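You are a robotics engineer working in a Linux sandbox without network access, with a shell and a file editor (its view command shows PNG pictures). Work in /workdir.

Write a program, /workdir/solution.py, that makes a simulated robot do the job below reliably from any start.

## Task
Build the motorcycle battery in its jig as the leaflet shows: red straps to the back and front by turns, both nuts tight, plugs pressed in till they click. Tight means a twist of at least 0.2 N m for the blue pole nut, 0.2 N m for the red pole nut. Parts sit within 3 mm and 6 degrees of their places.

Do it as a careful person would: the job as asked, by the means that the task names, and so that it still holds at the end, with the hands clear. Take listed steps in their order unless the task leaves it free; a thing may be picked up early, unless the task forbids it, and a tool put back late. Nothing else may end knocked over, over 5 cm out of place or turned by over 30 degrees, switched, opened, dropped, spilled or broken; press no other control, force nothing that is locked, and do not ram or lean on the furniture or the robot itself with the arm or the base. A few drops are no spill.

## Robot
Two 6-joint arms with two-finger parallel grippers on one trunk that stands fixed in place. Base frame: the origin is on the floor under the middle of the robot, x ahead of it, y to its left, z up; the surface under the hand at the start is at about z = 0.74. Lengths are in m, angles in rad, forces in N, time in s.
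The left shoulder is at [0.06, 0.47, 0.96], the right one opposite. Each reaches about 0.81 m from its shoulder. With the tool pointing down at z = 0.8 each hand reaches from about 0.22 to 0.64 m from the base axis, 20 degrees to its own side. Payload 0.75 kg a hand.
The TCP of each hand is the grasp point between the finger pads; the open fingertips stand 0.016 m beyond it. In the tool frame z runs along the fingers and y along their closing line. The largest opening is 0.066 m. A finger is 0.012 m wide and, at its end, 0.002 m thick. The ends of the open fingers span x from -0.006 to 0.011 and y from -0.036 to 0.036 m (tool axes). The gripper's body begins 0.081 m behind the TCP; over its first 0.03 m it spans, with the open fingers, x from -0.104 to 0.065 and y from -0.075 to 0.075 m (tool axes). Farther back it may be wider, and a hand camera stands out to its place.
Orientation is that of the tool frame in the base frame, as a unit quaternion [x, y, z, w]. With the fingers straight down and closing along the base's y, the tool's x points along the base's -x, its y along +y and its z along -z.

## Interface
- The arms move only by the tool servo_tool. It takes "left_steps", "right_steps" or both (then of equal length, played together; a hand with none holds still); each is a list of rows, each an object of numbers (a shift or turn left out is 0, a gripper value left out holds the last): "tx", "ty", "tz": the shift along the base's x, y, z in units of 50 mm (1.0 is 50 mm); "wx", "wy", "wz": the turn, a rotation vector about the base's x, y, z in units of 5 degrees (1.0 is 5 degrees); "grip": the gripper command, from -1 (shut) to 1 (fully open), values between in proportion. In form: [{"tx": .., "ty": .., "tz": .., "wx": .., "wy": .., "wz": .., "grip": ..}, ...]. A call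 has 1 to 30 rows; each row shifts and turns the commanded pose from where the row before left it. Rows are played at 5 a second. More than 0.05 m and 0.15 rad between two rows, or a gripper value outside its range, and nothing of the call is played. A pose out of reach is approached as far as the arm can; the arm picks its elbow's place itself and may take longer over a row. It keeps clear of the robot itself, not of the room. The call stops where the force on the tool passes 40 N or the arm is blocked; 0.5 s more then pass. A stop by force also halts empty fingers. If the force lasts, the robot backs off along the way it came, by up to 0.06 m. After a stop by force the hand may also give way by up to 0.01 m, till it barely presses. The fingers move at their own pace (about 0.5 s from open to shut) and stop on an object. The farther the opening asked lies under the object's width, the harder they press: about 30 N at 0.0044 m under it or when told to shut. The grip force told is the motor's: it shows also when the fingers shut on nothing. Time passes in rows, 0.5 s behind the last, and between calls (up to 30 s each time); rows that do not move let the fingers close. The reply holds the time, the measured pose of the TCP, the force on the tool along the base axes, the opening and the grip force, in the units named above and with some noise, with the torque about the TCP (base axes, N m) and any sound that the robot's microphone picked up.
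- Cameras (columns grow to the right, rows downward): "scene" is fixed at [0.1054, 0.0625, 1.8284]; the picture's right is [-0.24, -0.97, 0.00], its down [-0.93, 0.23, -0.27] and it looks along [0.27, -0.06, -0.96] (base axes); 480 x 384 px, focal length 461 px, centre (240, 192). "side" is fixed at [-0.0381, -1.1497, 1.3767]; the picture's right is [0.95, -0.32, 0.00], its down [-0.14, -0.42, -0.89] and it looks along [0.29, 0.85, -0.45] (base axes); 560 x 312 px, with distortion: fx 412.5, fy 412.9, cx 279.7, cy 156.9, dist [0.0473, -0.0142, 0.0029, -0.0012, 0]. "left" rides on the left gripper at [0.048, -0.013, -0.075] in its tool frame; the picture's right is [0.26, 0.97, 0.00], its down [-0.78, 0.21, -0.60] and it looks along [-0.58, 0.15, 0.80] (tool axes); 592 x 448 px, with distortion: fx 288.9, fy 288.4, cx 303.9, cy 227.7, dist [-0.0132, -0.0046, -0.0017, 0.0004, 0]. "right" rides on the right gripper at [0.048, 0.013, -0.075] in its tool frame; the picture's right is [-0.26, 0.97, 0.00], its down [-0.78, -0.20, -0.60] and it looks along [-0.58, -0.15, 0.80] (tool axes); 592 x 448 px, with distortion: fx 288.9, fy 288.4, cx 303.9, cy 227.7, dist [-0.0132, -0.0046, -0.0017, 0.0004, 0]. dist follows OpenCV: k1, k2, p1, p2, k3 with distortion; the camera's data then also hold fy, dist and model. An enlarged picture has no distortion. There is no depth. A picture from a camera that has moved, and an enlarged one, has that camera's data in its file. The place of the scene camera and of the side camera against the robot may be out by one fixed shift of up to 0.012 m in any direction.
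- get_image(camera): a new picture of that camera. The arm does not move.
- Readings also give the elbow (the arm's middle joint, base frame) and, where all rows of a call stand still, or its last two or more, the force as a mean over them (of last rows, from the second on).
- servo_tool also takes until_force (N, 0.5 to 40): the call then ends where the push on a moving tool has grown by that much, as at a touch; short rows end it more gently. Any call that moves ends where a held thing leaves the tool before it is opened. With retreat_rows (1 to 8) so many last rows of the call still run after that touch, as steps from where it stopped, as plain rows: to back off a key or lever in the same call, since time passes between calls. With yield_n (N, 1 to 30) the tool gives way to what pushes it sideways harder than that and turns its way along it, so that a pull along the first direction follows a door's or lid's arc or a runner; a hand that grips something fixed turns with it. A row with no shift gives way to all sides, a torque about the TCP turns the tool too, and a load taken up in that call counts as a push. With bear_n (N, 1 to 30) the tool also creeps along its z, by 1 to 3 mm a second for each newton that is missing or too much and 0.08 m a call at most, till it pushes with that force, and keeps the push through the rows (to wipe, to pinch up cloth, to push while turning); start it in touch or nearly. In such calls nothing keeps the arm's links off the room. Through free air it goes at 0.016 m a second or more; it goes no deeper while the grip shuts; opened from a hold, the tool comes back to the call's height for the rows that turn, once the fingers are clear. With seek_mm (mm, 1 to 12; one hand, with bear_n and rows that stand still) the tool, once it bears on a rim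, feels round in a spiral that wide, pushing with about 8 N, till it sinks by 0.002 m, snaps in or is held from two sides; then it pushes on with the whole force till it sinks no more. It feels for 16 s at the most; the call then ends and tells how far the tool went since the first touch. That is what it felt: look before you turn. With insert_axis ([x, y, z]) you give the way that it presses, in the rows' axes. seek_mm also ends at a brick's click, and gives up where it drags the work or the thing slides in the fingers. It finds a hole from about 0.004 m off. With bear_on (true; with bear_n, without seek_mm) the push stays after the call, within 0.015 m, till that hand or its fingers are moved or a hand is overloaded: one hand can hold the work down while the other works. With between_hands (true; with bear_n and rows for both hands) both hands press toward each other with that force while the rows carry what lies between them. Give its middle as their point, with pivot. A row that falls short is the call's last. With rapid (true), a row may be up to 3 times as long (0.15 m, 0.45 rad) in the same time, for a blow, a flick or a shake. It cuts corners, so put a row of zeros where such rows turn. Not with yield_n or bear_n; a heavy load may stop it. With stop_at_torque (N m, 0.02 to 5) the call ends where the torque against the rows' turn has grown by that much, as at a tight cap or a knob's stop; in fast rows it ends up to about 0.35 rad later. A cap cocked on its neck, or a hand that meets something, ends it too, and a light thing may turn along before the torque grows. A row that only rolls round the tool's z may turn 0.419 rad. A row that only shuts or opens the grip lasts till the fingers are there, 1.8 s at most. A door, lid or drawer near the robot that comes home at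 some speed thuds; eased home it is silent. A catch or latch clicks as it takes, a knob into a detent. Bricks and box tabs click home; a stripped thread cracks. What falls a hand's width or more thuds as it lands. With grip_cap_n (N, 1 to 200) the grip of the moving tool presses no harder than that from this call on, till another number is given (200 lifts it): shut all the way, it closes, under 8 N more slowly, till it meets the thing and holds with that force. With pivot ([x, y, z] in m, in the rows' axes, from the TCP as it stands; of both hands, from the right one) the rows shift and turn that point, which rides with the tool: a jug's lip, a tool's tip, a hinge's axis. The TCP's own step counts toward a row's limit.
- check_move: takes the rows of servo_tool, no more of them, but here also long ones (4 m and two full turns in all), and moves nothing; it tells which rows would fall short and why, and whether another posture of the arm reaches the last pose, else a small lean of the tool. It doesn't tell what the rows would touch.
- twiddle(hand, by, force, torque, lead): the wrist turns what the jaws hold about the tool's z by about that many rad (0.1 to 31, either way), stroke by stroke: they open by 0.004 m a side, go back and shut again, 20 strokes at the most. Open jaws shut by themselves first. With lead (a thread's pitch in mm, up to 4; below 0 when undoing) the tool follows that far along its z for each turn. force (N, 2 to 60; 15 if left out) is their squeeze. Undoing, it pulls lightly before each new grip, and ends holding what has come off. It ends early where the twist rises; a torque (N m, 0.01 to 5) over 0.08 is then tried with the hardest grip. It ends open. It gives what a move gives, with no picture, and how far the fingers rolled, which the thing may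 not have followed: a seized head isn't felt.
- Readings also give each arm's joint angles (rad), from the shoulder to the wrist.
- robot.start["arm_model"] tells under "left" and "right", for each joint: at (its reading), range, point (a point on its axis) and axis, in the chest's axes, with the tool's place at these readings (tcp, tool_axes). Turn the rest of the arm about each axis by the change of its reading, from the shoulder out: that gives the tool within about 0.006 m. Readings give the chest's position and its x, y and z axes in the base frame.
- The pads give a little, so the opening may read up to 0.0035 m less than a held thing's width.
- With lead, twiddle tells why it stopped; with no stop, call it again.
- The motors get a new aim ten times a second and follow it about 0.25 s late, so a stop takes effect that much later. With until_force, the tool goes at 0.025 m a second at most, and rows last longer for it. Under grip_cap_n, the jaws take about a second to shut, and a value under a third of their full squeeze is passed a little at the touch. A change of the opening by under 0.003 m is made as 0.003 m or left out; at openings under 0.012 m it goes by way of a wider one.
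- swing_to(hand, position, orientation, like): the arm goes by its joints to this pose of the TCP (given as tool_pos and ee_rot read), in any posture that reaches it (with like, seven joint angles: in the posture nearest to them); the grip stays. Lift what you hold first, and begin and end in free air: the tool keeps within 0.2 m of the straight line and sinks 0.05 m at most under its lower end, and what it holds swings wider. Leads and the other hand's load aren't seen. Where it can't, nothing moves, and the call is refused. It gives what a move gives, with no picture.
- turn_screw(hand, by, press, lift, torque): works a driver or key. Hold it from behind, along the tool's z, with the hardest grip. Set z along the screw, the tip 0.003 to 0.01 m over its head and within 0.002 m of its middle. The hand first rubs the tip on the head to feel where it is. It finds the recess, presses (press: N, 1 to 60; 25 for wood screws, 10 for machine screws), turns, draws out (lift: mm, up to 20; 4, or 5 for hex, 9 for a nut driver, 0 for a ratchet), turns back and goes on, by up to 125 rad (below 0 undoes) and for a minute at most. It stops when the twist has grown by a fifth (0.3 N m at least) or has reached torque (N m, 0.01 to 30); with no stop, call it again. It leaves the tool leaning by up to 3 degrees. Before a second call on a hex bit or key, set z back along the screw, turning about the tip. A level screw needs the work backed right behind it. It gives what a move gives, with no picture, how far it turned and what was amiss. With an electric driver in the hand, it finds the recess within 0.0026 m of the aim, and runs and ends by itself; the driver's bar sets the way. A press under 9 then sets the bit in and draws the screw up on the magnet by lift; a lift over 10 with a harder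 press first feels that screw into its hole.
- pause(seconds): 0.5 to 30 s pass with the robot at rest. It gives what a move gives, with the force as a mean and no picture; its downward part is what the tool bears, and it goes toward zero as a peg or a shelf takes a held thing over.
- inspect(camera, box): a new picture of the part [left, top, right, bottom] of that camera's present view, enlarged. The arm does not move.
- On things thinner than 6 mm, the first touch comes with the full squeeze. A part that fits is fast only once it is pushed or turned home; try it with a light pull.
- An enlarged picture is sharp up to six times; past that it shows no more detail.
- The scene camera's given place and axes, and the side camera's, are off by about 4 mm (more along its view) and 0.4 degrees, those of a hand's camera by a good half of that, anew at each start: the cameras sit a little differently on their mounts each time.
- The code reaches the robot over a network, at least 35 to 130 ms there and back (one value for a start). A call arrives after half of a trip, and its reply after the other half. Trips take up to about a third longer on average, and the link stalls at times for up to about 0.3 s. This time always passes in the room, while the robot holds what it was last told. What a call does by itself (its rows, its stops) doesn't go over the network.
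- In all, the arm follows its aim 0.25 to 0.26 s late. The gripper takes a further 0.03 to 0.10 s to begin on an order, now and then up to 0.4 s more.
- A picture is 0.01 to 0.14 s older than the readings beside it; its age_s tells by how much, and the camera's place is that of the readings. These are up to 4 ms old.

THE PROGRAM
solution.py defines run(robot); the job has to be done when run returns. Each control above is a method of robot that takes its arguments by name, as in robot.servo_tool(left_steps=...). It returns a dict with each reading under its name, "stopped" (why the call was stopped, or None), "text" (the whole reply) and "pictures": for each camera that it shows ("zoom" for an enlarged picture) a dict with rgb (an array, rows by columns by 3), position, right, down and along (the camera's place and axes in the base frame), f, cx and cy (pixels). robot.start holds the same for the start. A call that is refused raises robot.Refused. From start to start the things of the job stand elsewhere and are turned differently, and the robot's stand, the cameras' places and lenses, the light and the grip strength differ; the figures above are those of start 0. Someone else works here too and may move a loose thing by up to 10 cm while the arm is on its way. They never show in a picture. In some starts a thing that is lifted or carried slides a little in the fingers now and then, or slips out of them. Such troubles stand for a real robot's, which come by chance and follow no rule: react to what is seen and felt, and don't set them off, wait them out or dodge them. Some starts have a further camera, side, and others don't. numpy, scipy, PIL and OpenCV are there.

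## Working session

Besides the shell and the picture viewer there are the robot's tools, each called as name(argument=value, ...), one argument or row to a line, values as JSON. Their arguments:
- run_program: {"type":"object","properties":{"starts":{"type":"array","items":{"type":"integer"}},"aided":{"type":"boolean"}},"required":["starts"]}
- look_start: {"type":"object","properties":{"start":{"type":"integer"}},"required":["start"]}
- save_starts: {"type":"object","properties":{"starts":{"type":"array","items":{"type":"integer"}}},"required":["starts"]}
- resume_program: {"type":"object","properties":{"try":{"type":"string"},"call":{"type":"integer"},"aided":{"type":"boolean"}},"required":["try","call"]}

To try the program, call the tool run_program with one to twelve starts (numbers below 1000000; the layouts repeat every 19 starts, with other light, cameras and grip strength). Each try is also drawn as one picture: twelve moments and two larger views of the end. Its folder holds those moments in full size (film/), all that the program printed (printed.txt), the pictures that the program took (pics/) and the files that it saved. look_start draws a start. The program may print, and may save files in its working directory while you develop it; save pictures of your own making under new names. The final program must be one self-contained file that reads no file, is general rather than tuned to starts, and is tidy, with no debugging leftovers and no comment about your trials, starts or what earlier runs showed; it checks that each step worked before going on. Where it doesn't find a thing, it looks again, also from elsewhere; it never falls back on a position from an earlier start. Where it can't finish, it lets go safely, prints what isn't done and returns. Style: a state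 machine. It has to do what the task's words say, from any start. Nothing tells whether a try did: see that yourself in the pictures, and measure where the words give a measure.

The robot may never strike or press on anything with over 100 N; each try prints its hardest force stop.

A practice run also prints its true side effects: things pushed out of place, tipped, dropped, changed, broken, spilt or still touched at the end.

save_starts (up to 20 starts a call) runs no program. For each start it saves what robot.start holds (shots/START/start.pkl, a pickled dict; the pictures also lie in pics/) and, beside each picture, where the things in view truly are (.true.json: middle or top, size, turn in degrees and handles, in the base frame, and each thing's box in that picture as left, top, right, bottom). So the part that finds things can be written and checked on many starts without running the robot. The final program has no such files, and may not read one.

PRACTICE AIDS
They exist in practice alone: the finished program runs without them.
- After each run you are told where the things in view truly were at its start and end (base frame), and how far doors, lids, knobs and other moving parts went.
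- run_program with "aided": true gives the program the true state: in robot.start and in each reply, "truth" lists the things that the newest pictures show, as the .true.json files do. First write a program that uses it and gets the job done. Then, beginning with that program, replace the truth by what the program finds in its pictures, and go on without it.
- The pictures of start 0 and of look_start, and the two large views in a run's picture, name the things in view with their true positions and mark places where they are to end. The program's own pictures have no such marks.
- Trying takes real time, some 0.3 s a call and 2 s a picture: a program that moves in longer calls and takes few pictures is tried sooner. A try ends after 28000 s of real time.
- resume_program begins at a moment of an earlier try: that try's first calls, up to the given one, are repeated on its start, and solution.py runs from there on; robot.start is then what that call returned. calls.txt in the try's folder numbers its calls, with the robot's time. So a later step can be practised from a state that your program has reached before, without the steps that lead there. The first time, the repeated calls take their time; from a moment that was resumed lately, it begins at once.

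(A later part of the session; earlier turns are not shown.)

```bash
cd /workdir && cat src/s8_job.py
```

```text
# ---------------------------------------------------------------- the job

class State(enum.Enum):
    FIND_FIXTURES = enum.auto()
    CALIBRATE = enum.auto()
    SURVEY = enum.auto()
    CHOOSE = enum.auto()
    PICK = enum.auto()
    SET_DOWN = enum.auto()
    FIT = enum.auto()
    CHECK = enum.auto()
    TIGHTEN = enum.auto()
    LOST = enum.auto()
    BLOCKED = enum.auto()
    FINISH = enum.auto()
    END = enum.auto()


class Job:
    """Each state is the method of its name, which gives the next state."""

    SETBACKS = 12           # allowed for any one step

    def __init__(self, robot):
        self.hands = [Hand(robot, 'left'), Hand(robot, 'right')]
        self.scene = SceneCamera(robot)
        self.random = np.random.default_rng(0)
        self.steps = leaflet_steps(1)       # those still to do
        self.table = None
        self.last_seen = None               # where to begin looking for what is missing
        self.move = None
        self.target = None                  # the present step's seat, as the working hand sees it
        self.felt_home = False
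        self.setbacks = 0

    def setback(self, what, state):
        print(f'{self.steps[0].name}: {what}')
        self.setbacks += 1
        return state

    def missing(self):
        return (Counter(step.kind for step in self.steps)
                - Counter(part.kind for part in self.table.parts if not part.fitted))

    def forget(self, part):
        self.last_seen = part.pose[:3, 3]
        self.table.parts.remove(part)

    def make_way_for(self, hand):
        for other in self.hands:
            if other is not hand:
                other.park()

    def goal(self, part):
        step = self.steps[0]
        return Stance(self.table, part, self.table.case @ step.seat, step.entry + 5 * MM, 6 * MM)

    def seen_seat(self, hand):
        """The shift and turn by which the battery shows off its known place from where a hand is."""
        if self.steps[0].kind in GROUPS + (COVER,):
            return hand.register(self.table, CASE, self.table.case)
        return hand.register(self.table, COVER.shape, self.table.case @ COVER_SEAT)

    def step_done(self):
        self.move.part.pose, self.move.part.fitted = self.table.case @ self.steps.pop(0).seat, True
        self.setbacks = 0
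        return State.CHOOSE

    # States

    def find_fixtures(self):
        case = leaflet = Fit(None, 0.0, -np.inf, None)
        for sides in ((0.42, 0.42), (0.14, 0.42), (0.42, 0.14), (0.6, 0.6), (0.14, 0.14)):
            for hand, aside in zip(self.hands, sides):
                hand.park(aside)
            case = max(case, find_case(self.scene), key=lambda fit: fit.score)
            if case.score > 0.35:
                leaflet = max(leaflet, find_leaflet(self.scene, case.pose), key=lambda fit: fit.evidence)
            if case.score > 0.55 and leaflet.evidence > 25:
                break
        if case.score < 0.35 or leaflet.evidence < 10:
            print('The case or the leaflet was not found.')
            return State.FINISH
        self.table, self.last_seen = Table(case.pose, leaflet.pose), case.pose[:3, 3] - (0.03, 0, 0)
        self.steps = leaflet_steps(-1 if case.pose[1, 3] > 0 else 1)
        return State.CALIBRATE

    def calibrate(self):
        for hand in self.hands:
            self.make_way_for(hand)
            lenses = []
            for tool in itertools.islice(calibration_poses(hand, self.table.case, self.random), 16):
                hand.travel(tool)
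                sight_case(hand, self.table.case)
                if sum(score > 0.6 for score, _ in lenses) < 3:
                    lenses.append(find_fingers(hand))
                if len(hand.sightings) == 9:
                    break
            if len(hand.sightings) < 5:
                print(f'The {hand.name} hand does not find the case.')
                return State.FINISH
            best = [lens for _, lens in sorted(lenses, key=lambda pair: -pair[0])[:3]]
            hand.lens = best[0] @ twist(np.median([untwist(inverse(best[0]) @ lens) for lens in best], axis=0))
        return State.SURVEY

    def survey(self):
        if self.move and self.move.arm:
            scan(self.move.arm, self.table, self.missing, 0)
        poses = survey_poses(self.hands, self.table, self.last_seen, self.random)
        for count in range(14):
            if not self.missing():
                break
            hand, tool = next(poses)
            self.make_way_for(hand)
            hand.travel(tool)
            if hand.opening < MAX_OPENING - 3 * MM:
                hand.grip(MAX_OPENING)
            scan(hand, self.table, self.missing, 0.01 * count)
            if self.missing() and count % 7 == 6:
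                scan(self.scene, self.table, self.missing, 0.01 * count)
        if self.table.pockets is None:
            self.table.place_holders()
        return State.CHOOSE

    def choose(self):
        if not self.steps or self.setbacks > self.SETBACKS:
            return State.FINISH
        parts = [part for part in self.table.parts if part.kind is self.steps[0].kind and not part.fitted]
        if parts and parts[0].on_thread:
            return State.TIGHTEN
        if not parts:
            for part in [part for part in self.table.parts if part.kind.colour == self.steps[0].kind.colour and not part.fitted]:
                self.forget(part)
            self.setbacks += 2
            return self.setback('no such part is in sight', State.SURVEY)
        self.move = plan(self.table, self.hands, parts, self.goal(parts[0]))
        if self.move.arm is None:
            for part in parts:
                self.forget(part)
            self.setbacks += 2
            return self.setback('no way to move the part', State.SURVEY)
        return State.PICK

    def pick(self):
        hand, part, grip, gap, reach = self.move.arm, self.move.part, self.move.grip, self.move.gap, self.move.reach
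        self.make_way_for(hand)
        hand.rise()
        hand.grip(grip.width + gap)
        hand.approach(self.table, part.pose @ reach, 0.04)
        for other in self.table.neighbours(part) + [part]:
            view = hand.view_of(self.table, other.shape, other.pose, 0.012, [other])
            fit = refind(view, other, 0.012)
            found = fit.score > other.kind.sure * max(0.75, other.kind.round - 0.04 * self.setbacks)
            if found:
                other.pose = fit.pose
        if not found:
            self.forget(part)
            return self.setback('the part is not where it was', State.SURVEY)
        if part.kind in GROUPS and not sort_group(view, part):
            return self.setback('this is another group, or it stands the other way round', State.CHOOSE)
        if Stance(self.table, part, part.pose, gap=gap).effort(hand, grip, part.pose @ reach, 0.15) == np.inf:
            return self.setback('the part needs another hold', State.CHOOSE)
        in_rack = part.supplied and part.kind.holder is RACK
        swings = grip.swings and tilt_of(part.pose) > 20 * DEG
        if not (hand.reach_down(part.pose @ reach) and hand.close_on(
                part, reach if grip.swings else self.move.grasp, grip.width, LIGHT if swings else grip.squeeze)):
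            hand.grip(grip.width + gap)
            hand.lift(0.04)
            part.failures.append((hand, self.move.lean))
            return self.setback('the fingers missed the part', State.CHOOSE)
        if swings:
            hand.swing_up(self.move.grasp)
        hand.lift(0.042 if in_rack else 0.028)
        if in_rack:
            hand.draw_out(self.table)
        return State.FIT if self.move.last else State.SET_DOWN

    def set_down(self):
        """Stands the held part on the table: at the planned spot, or else wherever that is easiest."""
        hand, part = self.move.arm, self.move.part

        def effort(spot):
            return spot.effort(hand, self.move.grip, spot.pose @ inverse(hand.hold), 0.2) + 5 * tilt_of(spot.pose)

        spot = None if self.move.last else Stance(self.table, part, self.move.target)
        if spot:
            hand.approach(self.table, spot.pose @ inverse(hand.hold), 0.04)
        hand.inspect_hold()
        if spot is None or effort(spot) == np.inf:
            spot = min((spot for rest in part.kind.rests for spot in self.table.free_spots(part, rest)), key=effort)
            hand.approach(self.table, spot.pose @ inverse(hand.hold), 0.04)
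        tool = spot.pose @ inverse(hand.hold)
        hand.go(raised(tool, 0.01), 0.006)
        hand.align(raised(tool, 0.01), allow(3, 3, 1, 5), hand.foot(), 3)
        hand.lower(tool, -8 * MM, 4, 1.5 * MM, 0.5 * MM)
        hand.release()
        part.pose = moved(spot.pose, (part.pose - spot.pose)[:3, 3] * (1, 1, 0))
        return State.CHOOSE

    def fit(self):
        step, hand, part = self.steps[0], self.move.arm, self.move.part
        self.target, self.felt_home, hand.clicked = self.move.target, False, False

        def in_reach():
            return self.goal(part).effort(hand, self.move.grip, self.move.target @ inverse(hand.hold), 0.25) < np.inf

        for attempt in range(3):
            if attempt:
                hand.lift(0.025)
            elif in_reach():
                hand.approach(self.table, self.move.target @ inverse(hand.hold), step.entry + 0.028)
            hand.inspect_hold()
            if not in_reach():
                return self.setback('the part has slid too far in the fingers', State.SET_DOWN)
            shown = self.seen_seat(hand)
            self.target = shown @ self.move.target
            if step.kind in NUTS + (SEAL, BUSH):
                self.target = moved(self.target, hand.post_shift(self.table, raised(self.target, step.entry)))
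            if hand.enter(self.target, step):
                break
        else:
            hand.lift(0.025)
            part.failures.append((hand, self.move.lean))
            return self.setback('the part does not go in', State.SET_DOWN)
        if step.kind is PLUG:
            hand.push_till_click(self.target @ inverse(hand.hold))
            self.felt_home = hand.clicked
        elif step.kind not in NUTS:
            self.felt_home = hand.push_home(self.target) < 3.5 * MM
        hand.release()
        if step.kind is PLUG and not hand.clicked:
            hand.press(apply(part.pose, 24 * MM * UP))
            hand.grip(0.04)
        return State.CHECK

    def check(self):
        """Looks whether the part sits at its seat, or a nut on the start of its thread."""
        step, hand, part = self.steps[0], self.move.arm, self.move.part
        if not (self.felt_home or step.kind in NUTS):
            self.target = self.seen_seat(hand) @ self.move.target
        view = hand.view_of(self.table, part.shape, part.pose, 0.012, [part] + [
            other for other in self.table.parts if other.kind in GROUPS and step.kind not in GROUPS])
        released = max((part.pose - self.target)[2, 3], 0)
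        poses = [raised(self.target, h) for h in np.arange(0, released + 4 * MM, 4 * MM)]
        fit = view.search(part.shape, poses, resting(part.kind, self.target, 1.2, 3, 2, 1.5), 3 * MM)
        height = (fit.pose - self.target)[2, 3]
        if fit.score < 0.75 * part.kind.sure and not self.felt_home:
            self.forget(part)
            return self.setback('the part is not at its seat', State.SURVEY)
        part.pose = raised(self.table.case @ step.seat, height)
        if step.kind in NUTS:
            part.on_thread = True
            return State.TIGHTEN
        if hand.clicked if step.kind is PLUG else self.felt_home or height < (8 if step.kind in GROUPS else 2.5) * MM:
            return self.step_done()
        return self.setback('the part is not home', State.CHOOSE)

    def tighten(self):
        step, nut, grip = self.steps[0], self.move.part, self.move.grip
        stroke = best_stroke(self.table, self.hands, nut)
        if stroke is None:
            print('No hand can turn the nut.')
            return State.FINISH
        hand, lean, first, last = stroke
        self.make_way_for(hand)
        hand.rise()
        hand.grip(grip.width + 9 * MM)
        hand.approach(self.table, nut.pose @ grip.grasp(first, 0, lean), 0.035)
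        seat = self.seen_seat(hand) @ self.table.case @ step.seat

        def find_nut():
            view = hand.view_of(self.table, nut.shape, raised(seat, 5 * MM), 0.01, self.table.parts)
            return view.search(nut.shape, [raised(seat, h * MM) for h in (8, 4, 0)],
                               resting(nut.kind, seat, 1.2, 2, 1.5, 1), 3 * MM)

        fit = find_nut()
        if fit.score < 0.75 * nut.kind.sure:
            self.forget(nut)
            return self.setback('the nut is not on its post', State.SURVEY)
        height = (fit.pose - seat)[2, 3]
        nut.pose = frame(fit.pose[:3, 3], nut.pose[:3, :3])
        tight = hand.reach_down(nut.pose @ grip.grasp(first, 0, lean)) and hand.screw_on(nut, lean, first, last, height)
        hand.grip(grip.width + 9 * MM)
        hand.lift(0.035)
        seat = self.seen_seat(hand) @ self.table.case @ step.seat
        height = (find_nut().pose - seat)[2, 3]
        nut.pose = raised(self.table.case @ step.seat, height)
        if tight and height < 3.5 * MM:
            return self.step_done()
        nut.on_thread = height < 6 * MM or self.setbacks % 2 == 0
        return self.setback('the nut is not tight', State.CHOOSE)

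    def lost(self):
        """The fingers may have caught the part elsewhere, so they open before the hand moves."""
        hand, part = self.move.arm, self.move.part
        if hand.part is None:
            hand.grip(self.move.grip.width + 9 * MM)
            return self.setback('the fingers slipped off', State.CHOOSE)
        hand.release()
        if self.move.last and np.linalg.norm((part.pose - self.move.target)[:2, 3]) < 0.02:
            return self.setback('the part slipped from the fingers over its seat', State.CHECK)
        self.forget(part)
        return self.setback('the part slipped from the fingers', State.SURVEY)

    def blocked(self):
        hand, part = self.move.arm, self.move.part
        part.failures.append((hand, self.move.lean))
        self.move = self.move._replace(last=True)
        if hand.part and self.setbacks > self.SETBACKS + 2:
            hand.lower(hand.tool(), TABLE - hand.held_pose()[2, 3], 5)
            hand.release()
        return self.setback('the hand did not get there', State.SET_DOWN if hand.part else State.CHOOSE)

    def finish(self):
        for hand in sorted(self.hands, key=lambda hand: bool(hand.parked)):
            hand.park()
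        print('Not done: ' + ', '.join(step.name for step in self.steps) if self.steps else 'The battery is built.')
        return State.END


def run(robot):
    job, state = Job(robot), State.FIND_FIXTURES
    while state is not State.END:
        try:
            state = getattr(job, state.name.lower())()
        except Lost:
            state = State.LOST
        except Blocked:
            state = State.BLOCKED
```

```bash
cd /workdir && cat src/s7_skills.py
```

```text
# ---------------------------------------------------------------- handling parts

LIGHT = 5           # N with which the fingers push a part about, or let it swing


def allow(level, height, tilt=1.0, turn=1.0):
    return np.array([level * MM, level * MM, height * MM, tilt * DEG, tilt * DEG, turn * DEG])


class Hand(Arm):
    """An arm with what it holds."""

    def __init__(self, robot, name):
        super().__init__(robot, name)
        self.part, self.hold = None, None       # hold: the part's pose in the tool's axes
        self.width = 0.0                        # of the part, between the fingers
        self.parked = False

    def foot(self):
        return FINGERTIP if self.part is None else self.hold[:3, 3]

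    def held_pose(self):
        return self.tool() @ self.hold

    def load(self):
        """Points all over the hand and what it holds, in the tool's axes."""
        return np.r_[HAND_CLOUD, apply(self.hold, self.part.kind.cloud)]

    def offset(self, tool):
        """Where the fingertips, or the foot of what they hold, are against where they would be at a pose."""
        return apply(self.tool(), self.foot()) - apply(tool, self.foot())

    # Moving

    def upright_path(self, tool, start, end, step=0.025):
        heights = np.linspace(start, end, int(abs(end - start) / step) + 2)[1:]
        return [self.joints_for(hover(self, tool, h, self.foot())) for h in heights]

    def lift(self, height, step=0.008):
        self.play(self.upright_path(self.tool(), 0, height, step))

    def rise(self):
        height = TRAVEL - apply(self.tool(), self.foot())[2]
        if height > 0.005:
            self.lift(height, 0.025)

    def travel(self, tool):
        self.parked = False
        self.rise()
        self.sweep(tool, self.foot())

    def approach(self, table, tool, height):
        """Goes to a height above a pose: with a load by a low way if there is one, or else over the top of everything."""
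        route = self.part and low_route(self, table, hover(self, tool, height, self.foot()))
        if route:
            self.play([self.joints_for(pose) for pose in route + route[-1:] * 2])
            top = apply(route[-1], self.foot())[2] - apply(tool, self.foot())[2]
        else:
            top = max(height, TRAVEL - apply(tool, self.foot())[2])
            self.travel(hover(self, tool, top, self.foot()))
        if top > height + MM and np.linalg.norm(self.offset(raised(tool, top))) < 0.03:
            path = self.upright_path(tool, top, height)
            self.play(path + path[-1:] * 2)
        if np.linalg.norm(self.offset(raised(tool, height))) > 0.02:
            raise Blocked

    def draw_out(self, table):
        """Takes a group from between its neighbours toward the robot, if that way is free."""
        relief, load = Relief(table.obstacles(self.part), 9 * MM), self.load()
        tools = [moved(self.tool(), -d * table.case[:3, 0]) for d in np.arange(1, 7) * 0.015]
        if all(relief.headroom(apply(tool, load)).min() > 6 * MM and self.strain(tool) < 1 and trunk_gap(self, tool) > 0.008
               for tool in tools):
            self.play([self.joints_for(tool) for tool in tools])

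    def park(self, aside=0.42):
        if self.parked != aside:
            self.travel(frame((0.25, -aside * self.side, 1.03), hand_axes(0, 0)))
            self.parked = aside

    def lower(self, tool, end, force, step=2.5 * MM, enough=-np.inf):
        """Goes down toward a height above a pose till it is low enough or held back; gives the height it got to.

        The joints' friction can stop a move too, so a stop only counts if the next try gets no farther.
        """
        height = self.offset(tool)[2]
        for attempt in range(5):
            arrived = self.play(self.upright_path(tool, height, end, step), touching=True, until_force=force + attempt)
            before, height = height, self.offset(tool)[2]
            if arrived or height < enough or attempt and before - height < 0.4 * MM:
                break
        return height

    # Looking

    def view_of(self, table, shape, pose, spare, but=()):
        view = look(self, around(shape, pose, spare))
        view.blockers += table.blockers([self.part, *but])
        if self.part:
            view.blockers.append((self.part.kind.shape, self.held_pose(), 0.5 * MM))
        return view

    def register(self, table, shape, pose):
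        """The shift and turn by which the case, or its cover, shows off its pose from here."""
        view = self.view_of(table, shape, pose, 0, [shape])
        fit = view.search(shape, [pose], seen_from(self, pose) + spread(2 * MM, 0.4 * DEG), 6 * MM)
        return fit.pose @ inverse(pose) if fit.score > 0.35 else np.eye(4)

    def post_shift(self, table, top):
        """How far a post, which has some play, stands off the pose of its top."""
        view = self.view_of(table, POST, top, 6 * MM, [part for part in table.parts if part.fitted])
        fit = view.search(POST, [top], spread(np.array([1.2, 1.2, 0.3]) * MM, 0.1 * DEG), 2 * MM)
        return (fit.pose - top)[:3, 3] * (fit.score > 0.4)

    def inspect_hold(self):
        """Measures how the part sits in the fingers, in which it may have slid and turned."""
        kind, pose, tool = self.part.kind, self.held_pose(), self.tool()
        if self.opening < self.width - 7 * MM:
            raise Lost
        covariance = carried(inverse(self.hold) @ frame(FINGERTIP),
                             spread(np.array([2, 0.5, 2]) * MM, np.array([1, 6, 1.5]) * DEG))
        best = None
        for pitch, reach in ((6, 4 * MM), (60, 10 * MM)):
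            poses = [tool @ turned_about(FINGERTIP, rot_y(a * DEG)) @ self.hold
                     for a in sorted(range(-pitch, pitch + 1, 6), key=abs)]
            view = look(self, np.concatenate([around(kind.shape, guess, reach) for guess in poses]))
            fit = view.search(kind.shape, poses, covariance, reach)
            best = fit if best is None or fit.score > best.score + 0.1 else best
            if best.score > 0.45:
                break
        if best.score > 0.35:
            self.hold = inverse(tool) @ best.pose

    # Taking and leaving

    def reach_down(self, tool):
        """Brings the open fingers around a part; tells whether they got there."""
        for height in (0.02, 0.012):
            if not self.go(raised(tool, height), 0.008):
                return False
            self.align(raised(tool, height), allow(1.8, 4, 2, 2), FINGERTIP, 2)
        for _ in range(2):
            if self.lower(tool, 0, 6, 3 * MM, 1.5 * MM) < 1.5 * MM:
                break
        if np.linalg.norm(self.offset(tool)[:2]) > 2 * MM or self.offset(tool)[2] < -3 * MM:
            self.align(raised(tool, max(self.offset(tool)[2], 0)), allow(2, 2.5, 2, 2), FINGERTIP, 3)
        return np.linalg.norm(self.offset(tool)[:2]) < 5 * MM and abs(self.offset(tool)[2]) < 4 * MM

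    def close_on(self, part, grasp, width, squeeze):
        """Shuts the fingers, gently till they have centred the part, and tells whether they have it."""
        for _ in range(3):
            self.grip(0, grip_cap_n=LIGHT)
            if self.opening < width + 3 * MM:
                break
        if squeeze > LIGHT:
            self.grip(0, grip_cap_n=squeeze)
        if not width - 7 * MM < self.opening < width + 3 * MM:
            return False
        slip = untwist(frame(-FINGERTIP) @ inverse(self.tool()) @ part.pose @ grasp @ frame(FINGERTIP))
        self.part, self.width, part.supplied = part, width, False
        self.hold = frame(FINGERTIP) @ twist(slip * (1, 0, 1, 0, 1, 0)) @ frame(-FINGERTIP) @ inverse(grasp)
        return True

    def swing_up(self, grasp):
        """Raises a lightly held group over its foot, so that it swings upright between the fingers."""
        pose, tool = self.held_pose(), self.tool()
        spoke = apply(tool, FINGERTIP) - pose[:3, 3]
        swing = rotvec(Rotation.align_vectors([UP], [spoke])[0].as_matrix())
        path = [moved(tool, rot(t * swing) @ spoke - spoke + t * (TABLE - pose[2, 3]) * UP * (pose[2, 3] < TABLE + 0.012))
                for t in np.linspace(0.1, 1, 12)]
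        self.play([self.joints_for(pose) for pose in path], touching=True)
        self.lift(0.012, 4 * MM)
        self.grip(0, grip_cap_n=BY_STRAPS.squeeze)
        self.hold = inverse(grasp)
        self.inspect_hold()

    def release(self):
        part, self.part = self.part, None
        part.pose = self.held_pose()
        self.grip(self.width + 6 * MM)
        self.lift(0.035)

    # Fitting

    def tap(self, target, step, inside):
        """Lowers the part over a target till it is held back or inside; gives where its foot got to."""
        tool = target @ inverse(self.hold)
        above = raised(tool, step.entry + 5 * MM)
        self.go(above, 5 * MM)
        self.align(above, allow(0.6 * step.catch / MM, 2.5, 1.2, 6 if step.kind.round else 0.8), self.foot(), 4)
        self.lower(tool, step.entry - step.depth - 8 * MM, 5, 1.5 * MM, inside)
        return self.offset(tool)

    def enter(self, target, step):
        """Taps where the way in most likely is, till the part goes in. Each miss rules a place out.

        A nut only sinks a little, which is told against a tap on the rim of its post.
        """
        places = np.array(list(itertools.product(np.arange(-6, 6.1, 0.5), repeat=2))) * MM
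        ray = unit((target - self.camera())[:2, 3])
        belief = np.exp(-((places @ ray / (1.7 * MM)) ** 2 + (places @ (ray[1], -ray[0]) / MM) ** 2) / 2)

        def takes(place):
            return np.exp(-(np.linalg.norm(places - place, axis=-1) / step.catch) ** 4)

        inside = step.entry - step.depth
        if step.kind in NUTS:
            rim = self.tap(moved(target, 4 * MM * unit(self.tool()[:3, 1] * (1, 1, 0))), step, inside)[2]
            inside = np.clip(rim - step.entry, -1.5 * MM, 1.5 * MM) + step.entry - 1.5 * MM
        for attempt in range(6):
            if attempt or step.kind in NUTS:
                self.lift(5 * MM, 3 * MM)
                self.inspect_hold()
            aim = places[np.argmax(takes(places[:, None]) @ belief)]
            reached = self.tap(moved(target, (*aim, 0)), step, inside)
            if reached[2] < inside:
                return True
            belief *= 1 - 0.9 * takes(aim + reached[:2])
        return False

    def push_home(self, target):
        """Lowers a part that has gone in till it sits; gives its height over the target."""
        tool = target @ inverse(self.hold)
        for _ in range(2):
            tool = moved(tool, self.offset(tool) * (0.5, 0.5, 0))
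            height = self.lower(tool, -5 * MM, 6, 4 * MM if self.offset(tool)[2] > 0.03 else 1.5 * MM, 2 * MM)
            if height < 2.5 * MM:
                break
        return height

    def push_till_click(self, tool):
        for force in (13, 20, 27):
            if not self.clicked:
                self.play(self.upright_path(tool, self.offset(tool)[2], -(4 + 0.7 * force) * MM, 1.5 * MM),
                          touching=True, until_force=force)
        self.play([self.q])

    def press(self, point):
        """Presses down on a point with the shut fingertips till there is a click."""
        R = self.tool()[:3, :3]
        corner = FINGERTIP - (5 * MM * np.sign(R[2, 0]) if abs(R[2, 0]) > 0.15 else 0, 0, 0)
        tool = frame(point - R @ corner, R)
        self.grip(0, grip_cap_n=15)
        self.go(raised(tool, 0.008), 0.008)
        self.align(raised(tool, 0.008), allow(1.5, 3, 3, 5), FINGERTIP, 3)
        self.push_till_click(tool)
        self.lift(0.03)

    def screw_on(self, nut, lean, first, last, height):
        """Turns a nut that stands so high over its seat, stroke by stroke; tells whether it got tight."""
        seat, grip = raised(nut.pose, -height), nut.kind.grip

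        def grasp(turn, rise):
            return raised(seat, rise) @ grip.grasp(turn, 0, lean)

        def arc(start, end, rise, sink=0.0):
            count = int(abs(end - start) / 0.135) + 1
            return [self.joints_for(grasp(start + (end - start) * k / count, rise - sink * k / count))
                    for k in range(1, count + 1)]

        def turn_now(near):
            return near + difference(self.tool(), grasp(near, 0))[5]

        turn, turned, firm = first, 0.0, 0
        while turned < 2 * np.pi * (height / PITCH + 4):
            rise = max(height - turned / (2 * np.pi) * PITCH, 0)
            self.play(arc(turn, first, rise))
            self.align(grasp(first, rise), allow(1.2, 2, 2, 5), grip.pad, 2)
            self.grip(0, grip_cap_n=grip.squeeze)
            if self.opening < grip.width - 4 * MM:
                return False
            before = self.q[5]
            free = self.play(arc(first, last, rise, (first - last) / (2 * np.pi) * PITCH), True, stop_at_torque=0.2)
            turn = last if free else turn_now(first - min(abs(self.q[5] - before), first - last))
            turned += first - turn
            while not free and turn > last and self.opening > grip.width - 3.5 * MM:
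                self.servo([{'wz': -0.6}, {}, {}], pivot=(seat - self.tool())[:3, 3].tolist())
                turn -= 0.6 * 5 * DEG
                torque = self.torque @ self.tool()[:3, 2] / self.tool()[2, 2]
                firm += torque > FIRM
                if torque > TIGHT or firm > 4:
                    self.grip(grip.width + 9 * MM)
                    return True
            self.grip(grip.width + 9 * MM)
        return False
```

```bash
cd /workdir && cat src/s1_geometry.py src/s2_arm.py
```

```text
import enum
import functools
import itertools
from collections import Counter, namedtuple

import cv2
import numpy as np
from numpy.lib.stride_tricks import sliding_window_view
from scipy.linalg import block_diag
from scipy.ndimage import distance_transform_edt, gaussian_filter1d, maximum_filter1d
from scipy.spatial import ConvexHull
from scipy.spatial.transform import Rotation

MM = 0.001
DEG = np.pi / 180
UP = np.array([0.0, 0.0, 1.0])
TABLE = 0.74


# ---------------------------------------------------------------- geometry

def rot_y(a):
    return np.array([[np.cos(a), 0, np.sin(a)], [0, 1, 0], [-np.sin(a), 0, np.cos(a)]])


def rot_z(a):
    return np.array([[np.cos(a), -np.sin(a), 0], [np.sin(a), np.cos(a), 0], [0, 0, 1]])


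def rot(vector):
    return cv2.Rodrigues(np.array(vector, float))[0]


def rotvec(R):
    return Rotation.from_matrix(R).as_rotvec()


def unit(v):
    return v / (np.linalg.norm(v, axis=-1, keepdims=True) + 1e-12)


def skew(v):
    return np.array([[0, -v[2], v[1]], [v[2], 0, -v[0]], [-v[1], v[0], 0]])


def frame(position=(0, 0, 0), R=None):
    T = np.eye(4)
    T[:3, 3] = position
    if R is not None:
        T[:3, :3] = R
    return T


def inverse(T):
    return frame(-T[:3, :3].T @ T[:3, 3], T[:3, :3].T)


def apply(T, points):
    return np.asarray(points) @ T[:3, :3].T + T[:3, 3]


def moved(T, shift):
    return frame(shift) @ T


def raised(T, height):
    return moved(T, height * UP)


def twist(x):
    return frame(x[:3], rot(x[3:]))


def untwist(T):
    return np.r_[T[:3, 3], rotvec(T[:3, :3])]


def adjoint(T):
    """Carries a twist from T's own axes into those of its parent."""
    R = T[:3, :3]
    return np.block([[R, skew(T[:3, 3]) @ R], [np.zeros((3, 3)), R]])


def difference(A, B):
    """Shift and turn, in world axes, that lead from frame B to frame A."""
    return np.r_[A[:3, 3] - B[:3, 3], rotvec(A[:3, :3] @ B[:3, :3].T)]


def blend(A, B, t):
    d = difference(B, A) * t
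    return frame(A[:3, 3] + d[:3], rot(d[3:]) @ A[:3, :3])


def tilt_of(T):
    return np.arccos(np.clip(T[2, 2], -1, 1))


def hand_axes(yaw, lean):
    """Fingers down and closing level; a positive lean lays the hand over toward its camera."""
    return rot_z(yaw) @ rot_y(np.pi - lean)


def spread(shift, turn):
    """Covariance of a pose from its standard deviations, each a number or three."""
    return np.diag(np.r_[np.broadcast_to(shift, 3), np.broadcast_to(turn, 3)] ** 2)


def carried(T, covariance):
    """A covariance given in T's own axes, told in those of its parent."""
    return adjoint(T) @ covariance @ adjoint(T).T


def turned_about(point, R):
    return frame(point, R) @ frame(-np.asarray(point))


class Solid:
    """The convex hull of some points."""

    def __init__(self, points):
        self.points = np.array(points, float).reshape(-1, 3)
        hull = ConvexHull(self.points)
        planes, self.triangles = hull.equations, self.points[hull.simplices]
        self.planes = planes[np.unique(np.round(planes, 5), axis=0, return_index=True)[1]]

    def distance(self, points):
        return (points @ self.planes[:, :3].T + self.planes[:, 3]).max(-1)

    def cloud(self, spacing=4 * MM):
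        """Points all over its surface."""
        points = []
        for a, b, c in self.triangles:
            n = int(np.linalg.norm([a - b, b - c, c - a], axis=1).max() / spacing) + 1
            i, j = np.triu_indices(n + 1)
            points.append(a + np.outer(i / n, b - a) + np.outer(1 - j / n, c - a))
        points = np.concatenate(points)
        return points[np.unique(np.round(points / spacing), axis=0, return_index=True)[1]]

    def hides(self, points, eye, margin=0.0):
        a = points @ self.planes[:, :3].T + self.planes[:, 3] - margin
        b = self.planes[:, :3] @ eye + self.planes[:, 3] - margin
        with np.errstate(divide='ignore', invalid='ignore'):
            t = a / (a - b)
        enter = np.where(a > 0, np.where(b > 0, 2, t), 0).max(1)
        leave = np.where((b > 0) & (a <= 0), t, 1).min(1)
        return enter < leave


def box(low, high):
    return Solid(list(itertools.product(*zip(low, high))))


def polygon(x, y, z, radius, corners=24):
    a = np.arange(corners) * 2 * np.pi / corners
    return np.c_[x + radius * np.cos(a), y + radius * np.sin(a), np.full(corners, z)]


def oblong(x, y, z):
    return np.array([(x[0], y[0], z), (x[1], y[0], z), (x[1], y[1], z), (x[0], y[1], z)])


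def column(x, y, radius, bottom, top):
    return Solid([polygon(x, y, z, radius, 12) for z in (bottom, top)])


# ---------------------------------------------------------------- one arm

UPPER_ARM, ELBOW_ANGLE, FOREARM, HAND = 0.30585, 0.19595, 0.3, 0.1997
MAX_OPENING = 0.066
FRICTION = np.array([3.2, 12.0, 6.5, 2.6, 3.0, 2.4]) * 1e-3     # rad by which each joint trails
DROOP = np.array([0, 2.6, 2.0, 10.0, 8.0, 0]) * 1e-3            # rad by which it sinks for each N m

# What the readings leave out: joint offsets, sag, stand, link lengths and camera mount.
OFFSET, SAG, STAND, LENGTH, MOUNT = np.s_[0:6], np.s_[6:12], np.s_[12:15], np.s_[15:17], np.s_[17:23]
ERROR_SIZES = np.r_[[0.04] * 6, 1e-6, 0.002, 0.003, 0.01, 0.012, 1e-6, [0.012] * 3, [0.002] * 2,
                    0.003, 0.003, 0.004, [0.005] * 3]


class Lost(Exception):
    """The part is no longer between the fingers."""


class Blocked(Exception):
    """The hand did not get where it was sent."""


class Arm:
    """Kinematics, calibration and motion of one arm. Poses are true poses, not read ones."""

    def __init__(self, robot, name):
        self.robot, self.name = robot, name
        self.side = -1 if name == 'left' else 1
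        start = robot.start
        self.shoulder = np.add(start['chest position'], start['arm_model'][name]['point'][1])
        self.errors = np.zeros(len(ERROR_SIZES))
        self.doubt = np.diag(ERROR_SIZES ** 2)
        self.sightings = []
        self.lag = np.zeros(6)
        self.clicked = False
        self.read(start)
        self.mount = inverse(self.chain(self.q)[0]) @ told_pose(start['pictures'][name])
        self.lens = self.mount

    def chain(self, q, stretch=(0, 0)):
        """The tool's pose, and a point on and the axis of each joint."""
        waist = rot_z(self.side * q[0])
        elbow = self.shoulder + waist @ rot_y(q[1] + ELBOW_ANGLE)[:, 2] * (UPPER_ARM + stretch[0])
        forearm = waist @ rot_y(q[1] + q[2])
        wrist = elbow + forearm[:, 2] * (FOREARM + stretch[1])
        fork = forearm @ rot_z(self.side * q[3])
        R = fork @ rot_y(q[4]) @ rot_z(self.side * q[5])
        points = np.array([self.shoulder, self.shoulder, elbow, wrist, wrist, wrist])
        axes = np.array([self.side * UP, waist[:, 1], waist[:, 1],
                         self.side * forearm[:, 2], fork[:, 1], self.side * R[:, 2]])
        return frame(wrist + R[:, 2] * HAND, R), points, axes

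    def jacobian(self, q, point):
        _, points, axes = self.chain(q)
        return np.c_[np.cross(axes, point - points), axes].T

    def weight_torques(self, q):
        tool, points, axes = self.chain(q)
        centres = np.array([0.3 * points[1] + 0.7 * points[2], 0.4 * points[2] + 0.6 * points[3],
                            apply(tool, (-0.012, 0, -0.12))])
        borne = np.array([[8, 7, 7.4]] * 2 + [[0, 7, 7.4]] + [[0, 0, 7.4]] * 3)
        levers = borne @ centres - borne.sum(1)[:, None] * points
        return levers[:, 0] * axes[:, 1] - levers[:, 1] * axes[:, 0]

    def solve(self, tool):
        """The joint angles of the ideal arm for a pose; one too far is approached."""
        wrist = tool[:3, 3] - tool[:3, 2] * HAND - self.shoulder
        d = min(np.linalg.norm(wrist), UPPER_ARM + FOREARM - 0.003)
        heading = np.arctan2(wrist[1], wrist[0])
        fall = np.arctan2(np.hypot(*wrist[:2]), wrist[2])
        upper = fall - np.arccos((UPPER_ARM ** 2 + d * d - FOREARM ** 2) / (2 * UPPER_ARM * d))
        lower = fall + np.arccos((FOREARM ** 2 + d * d - UPPER_ARM ** 2) / (2 * FOREARM * d))
        M = (rot_z(heading) @ rot_y(lower)).T @ tool[:3, :3]
        return np.array([self.side * heading, upper - ELBOW_ANGLE, lower - upper + ELBOW_ANGLE,
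                         self.side * np.arctan2(M[1, 2], M[0, 2]), np.arccos(np.clip(M[2, 2], -1, 1)),
                         self.side * np.arctan2(M[2, 1], -M[2, 0])])

    def bend(self, q):
        return self.errors[OFFSET] + self.errors[SAG] * self.weight_torques(q)

    def camera(self, q=None):
        q = self.q if q is None else q
        flange = self.chain(q + self.bend(q), self.errors[LENGTH])[0]
        return moved(flange, self.errors[STAND]) @ twist(self.errors[MOUNT]) @ self.mount

    def tool(self, q=None):
        return self.camera(q) @ inverse(self.lens)

    def flange(self, tool):
        return moved(tool @ self.lens @ inverse(twist(self.errors[MOUNT]) @ self.mount), -self.errors[STAND])

    def joints_for(self, tool):
        """The joint readings at which the tool truly has this pose."""
        flange = self.flange(tool)
        q = self.solve(flange)
        q = self.solve(moved(flange, self.chain(q)[0][:3, 3] - self.chain(q, self.errors[LENGTH])[0][:3, 3]))
        return q - self.bend(q - self.errors[OFFSET])

    def stretch(self, tool):
        """How far the wrist is from the shoulder."""
        flange = self.flange(tool)
        return np.linalg.norm(flange[:3, 3] - flange[:3, 2] * HAND - self.shoulder) - self.errors[LENGTH].sum()

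    def strain(self, tool):
        """0 for an easy pose, 1 or more for one at the arm's limits."""
        stretch = self.stretch(tool)
        if not 0.2 < stretch < 0.6:
            return 9.0
        q = self.joints_for(tool)
        return max(0, (stretch - 0.55) / 0.048, (q[1] - 1.08) / 0.115, (q[2] - 2.6) / 0.3, (abs(q[3]) - 1.3) / 0.6,
                   (0.55 - q[4]) / 0.3, (q[4] - 2.0) / 0.13, (abs(q[5]) - 2.6) / 0.35)

    # Calibration

    def sensitivity(self, q):
        """How the camera shifts and turns, in world axes, with each of the errors."""
        flange, points, axes = self.chain(q + self.bend(q))
        eye = apply(flange, self.mount[:3, 3])
        joints = self.jacobian(q + self.bend(q), eye)
        shifts = np.c_[np.eye(3), unit(points[2] - points[1]), unit(points[3] - points[2])]
        return np.c_[joints, joints * self.weight_torques(q), np.r_[shifts, 0 * shifts],
                     adjoint(moved(flange, -eye))]

    def calibrate(self):
        """Fits the errors to the sightings: joint readings, the camera's pose seen there, its covariance."""
        for _ in range(3):
            information = np.diag(ERROR_SIZES ** -2.0)
            pull = -information @ self.errors
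            for q, camera, covariance in self.sightings:
                miss = difference(camera, self.camera(q))
                weight = np.linalg.inv(covariance + spread(0.4 * MM, 0.1 * DEG))
                if len(self.sightings) > 4:
                    weight = weight / (1 + miss @ weight @ miss / 30)
                J = self.sensitivity(q)
                information += J.T @ weight @ J
                pull += J.T @ weight @ miss
            self.errors += np.linalg.solve(information, pull)
        self.doubt = np.linalg.inv(information)

    def camera_covariance(self):
        J = self.sensitivity(self.q)
        return J @ self.doubt @ J.T + spread(0.5 * MM, 0.15 * DEG)

    # Motion

    def read(self, reply):
        """Takes the joint angles that agree best with the readings of the joints and of the tool."""
        self.reply = reply
        q = np.delete(np.array(reply[self.name + '_joint angles'], float), 2)
        tool = frame(reply[self.name + '_tool_pos'], Rotation.from_quat(reply[self.name + '_ee_rot']).as_matrix())
        trust = np.repeat([1 / 0.13, 1 / 0.9], 3)
        A = np.r_[self.jacobian(q, tool[:3, 3]) * trust[:, None], np.eye(6) / 0.6]
        self.q = q + np.linalg.lstsq(A, np.r_[difference(tool, self.chain(q)[0]) * trust, np.zeros(6)], rcond=None)[0]
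        self.opening = reply[self.name + '_opening']
        self.force = np.array(reply[self.name + '_contact_force'])
        self.torque = np.array(reply[self.name + '_torque'])

    def command(self, q, lag):
        return self.chain(q + lag - DROOP * self.weight_torques(q))[0]

    def rows_between(self, A, B):
        step = difference(B, A)
        count = int(max(np.linalg.norm(step[:3]) / 0.048, np.linalg.norm(step[3:]) / 0.145)) + 1
        values = np.r_[step[:3] / 0.05, step[3:] / (5 * DEG)] / count
        return [dict(zip(('tx', 'ty', 'tz', 'wx', 'wy', 'wz'), map(float, values))) for _ in range(count)]

    def servo(self, rows, **options):
        """Tells whether all rows were played."""
        self.read(self.robot.servo_tool(**{self.name + '_steps': rows}, **options))
        text = self.reply['text']
        self.clicked |= any(sound in text.partition('heard')[2] for sound in ('snap', 'click'))
        if not self.reply['stopped'] and 'out of reach' not in text:
            return True
        self.lag = np.zeros(6)
        if 'left the tool' in text:
            raise Lost
        return False

    def play(self, path, touching=False, **options):
        """Passes through joint readings, a row each, leading every joint by what it trails."""
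        q, lag, way = self.q.copy(), self.lag.copy(), np.zeros(6)
        last = self.command(q, lag)
        rows = []
        for target in path:
            moving = np.abs(target - q) > 0.0008
            way = np.where(moving, np.sign(target - q), way)
            lag = np.where(way != 0, way * FRICTION, np.clip(lag, -FRICTION, FRICTION))
            q = np.where(moving, target, q)
            aim = self.command(q, lag)
            rows += self.rows_between(last, aim)
            last = aim
        for k in range(0, len(rows), 30):
            if not self.servo(rows[k:k + 30], **options):
                return False
        self.lag = lag + q - self.q
        if not touching:
            self.lag = np.clip(self.lag, -FRICTION, FRICTION)
        return True

    def line(self, goal, step=0.03, start=None):
        """Joint readings along the straight way to a pose."""
        start = self.tool() if start is None else start
        d = difference(goal, start)
        count = int(max(np.linalg.norm(d[:3]) / step, np.linalg.norm(d[3:]) / (4 * step))) + 1
        return [self.joints_for(blend(start, goal, k / count)) for k in range(1, count + 1)]

    def sweep(self, goal, low=np.zeros(3), **options):
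        """A long way by the joints, on which a point of the tool does not sink below the straight line."""
        q0, q1 = self.q, self.joints_for(goal)
        A, B = self.chain(q0)[0], self.chain(q1)[0]
        turns = np.abs(q1 - q0)
        count = int(max(np.linalg.norm(B[:3, 3] - A[:3, 3]) / 0.036, turns[3:].sum() / 0.2, turns.max() / 0.13)) + 2
        path = []
        for t in np.arange(1, count + 1) / count:
            q = (1 - t) * q0 + t * q1
            tool = self.chain(q)[0]
            dip = ((1 - t) * apply(A, low) + t * apply(B, low) - apply(tool, low))[2]
            path.append(np.r_[self.solve(raised(tool, dip))[:3], q[3:]] if dip > 0.002 else q)
        return self.play(path + path[-1:] * 2, **options)

    def go(self, goal, step=0.03, rest=1, **options):
        path = self.line(goal, step)
        return self.play(path + path[-1:] * rest, **options)

    def grip(self, opening, **options):
        """Moves the fingers alone."""
        row = {'grip': float(np.clip(2 * opening / MAX_OPENING - 1, -1, 1))}
        before = self.q
        self.servo([row], **options)
        self.lag += before - self.q

    def align(self, goal, allowed, point=np.zeros(3), tries=6):
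        """Corrects the pose till a point of the tool is within the allowed shifts and turns of its place."""
        for attempt in range(tries + 1):
            now = self.tool() @ frame(point)
            miss = difference(goal @ frame(point), now) / allowed
            if np.hypot(*miss[:2]) < 1 and np.abs(miss).max() < 1:
                return True
            if attempt < tries:
                A = np.r_[self.jacobian(self.q, now[:3, 3]) / allowed[:, None], np.diag(0.15 / 0.003 * FRICTION / 0.004)]
                self.play([self.q + np.linalg.lstsq(A, np.r_[miss, np.zeros(6)], rcond=None)[0]] * 2)
        return False
```

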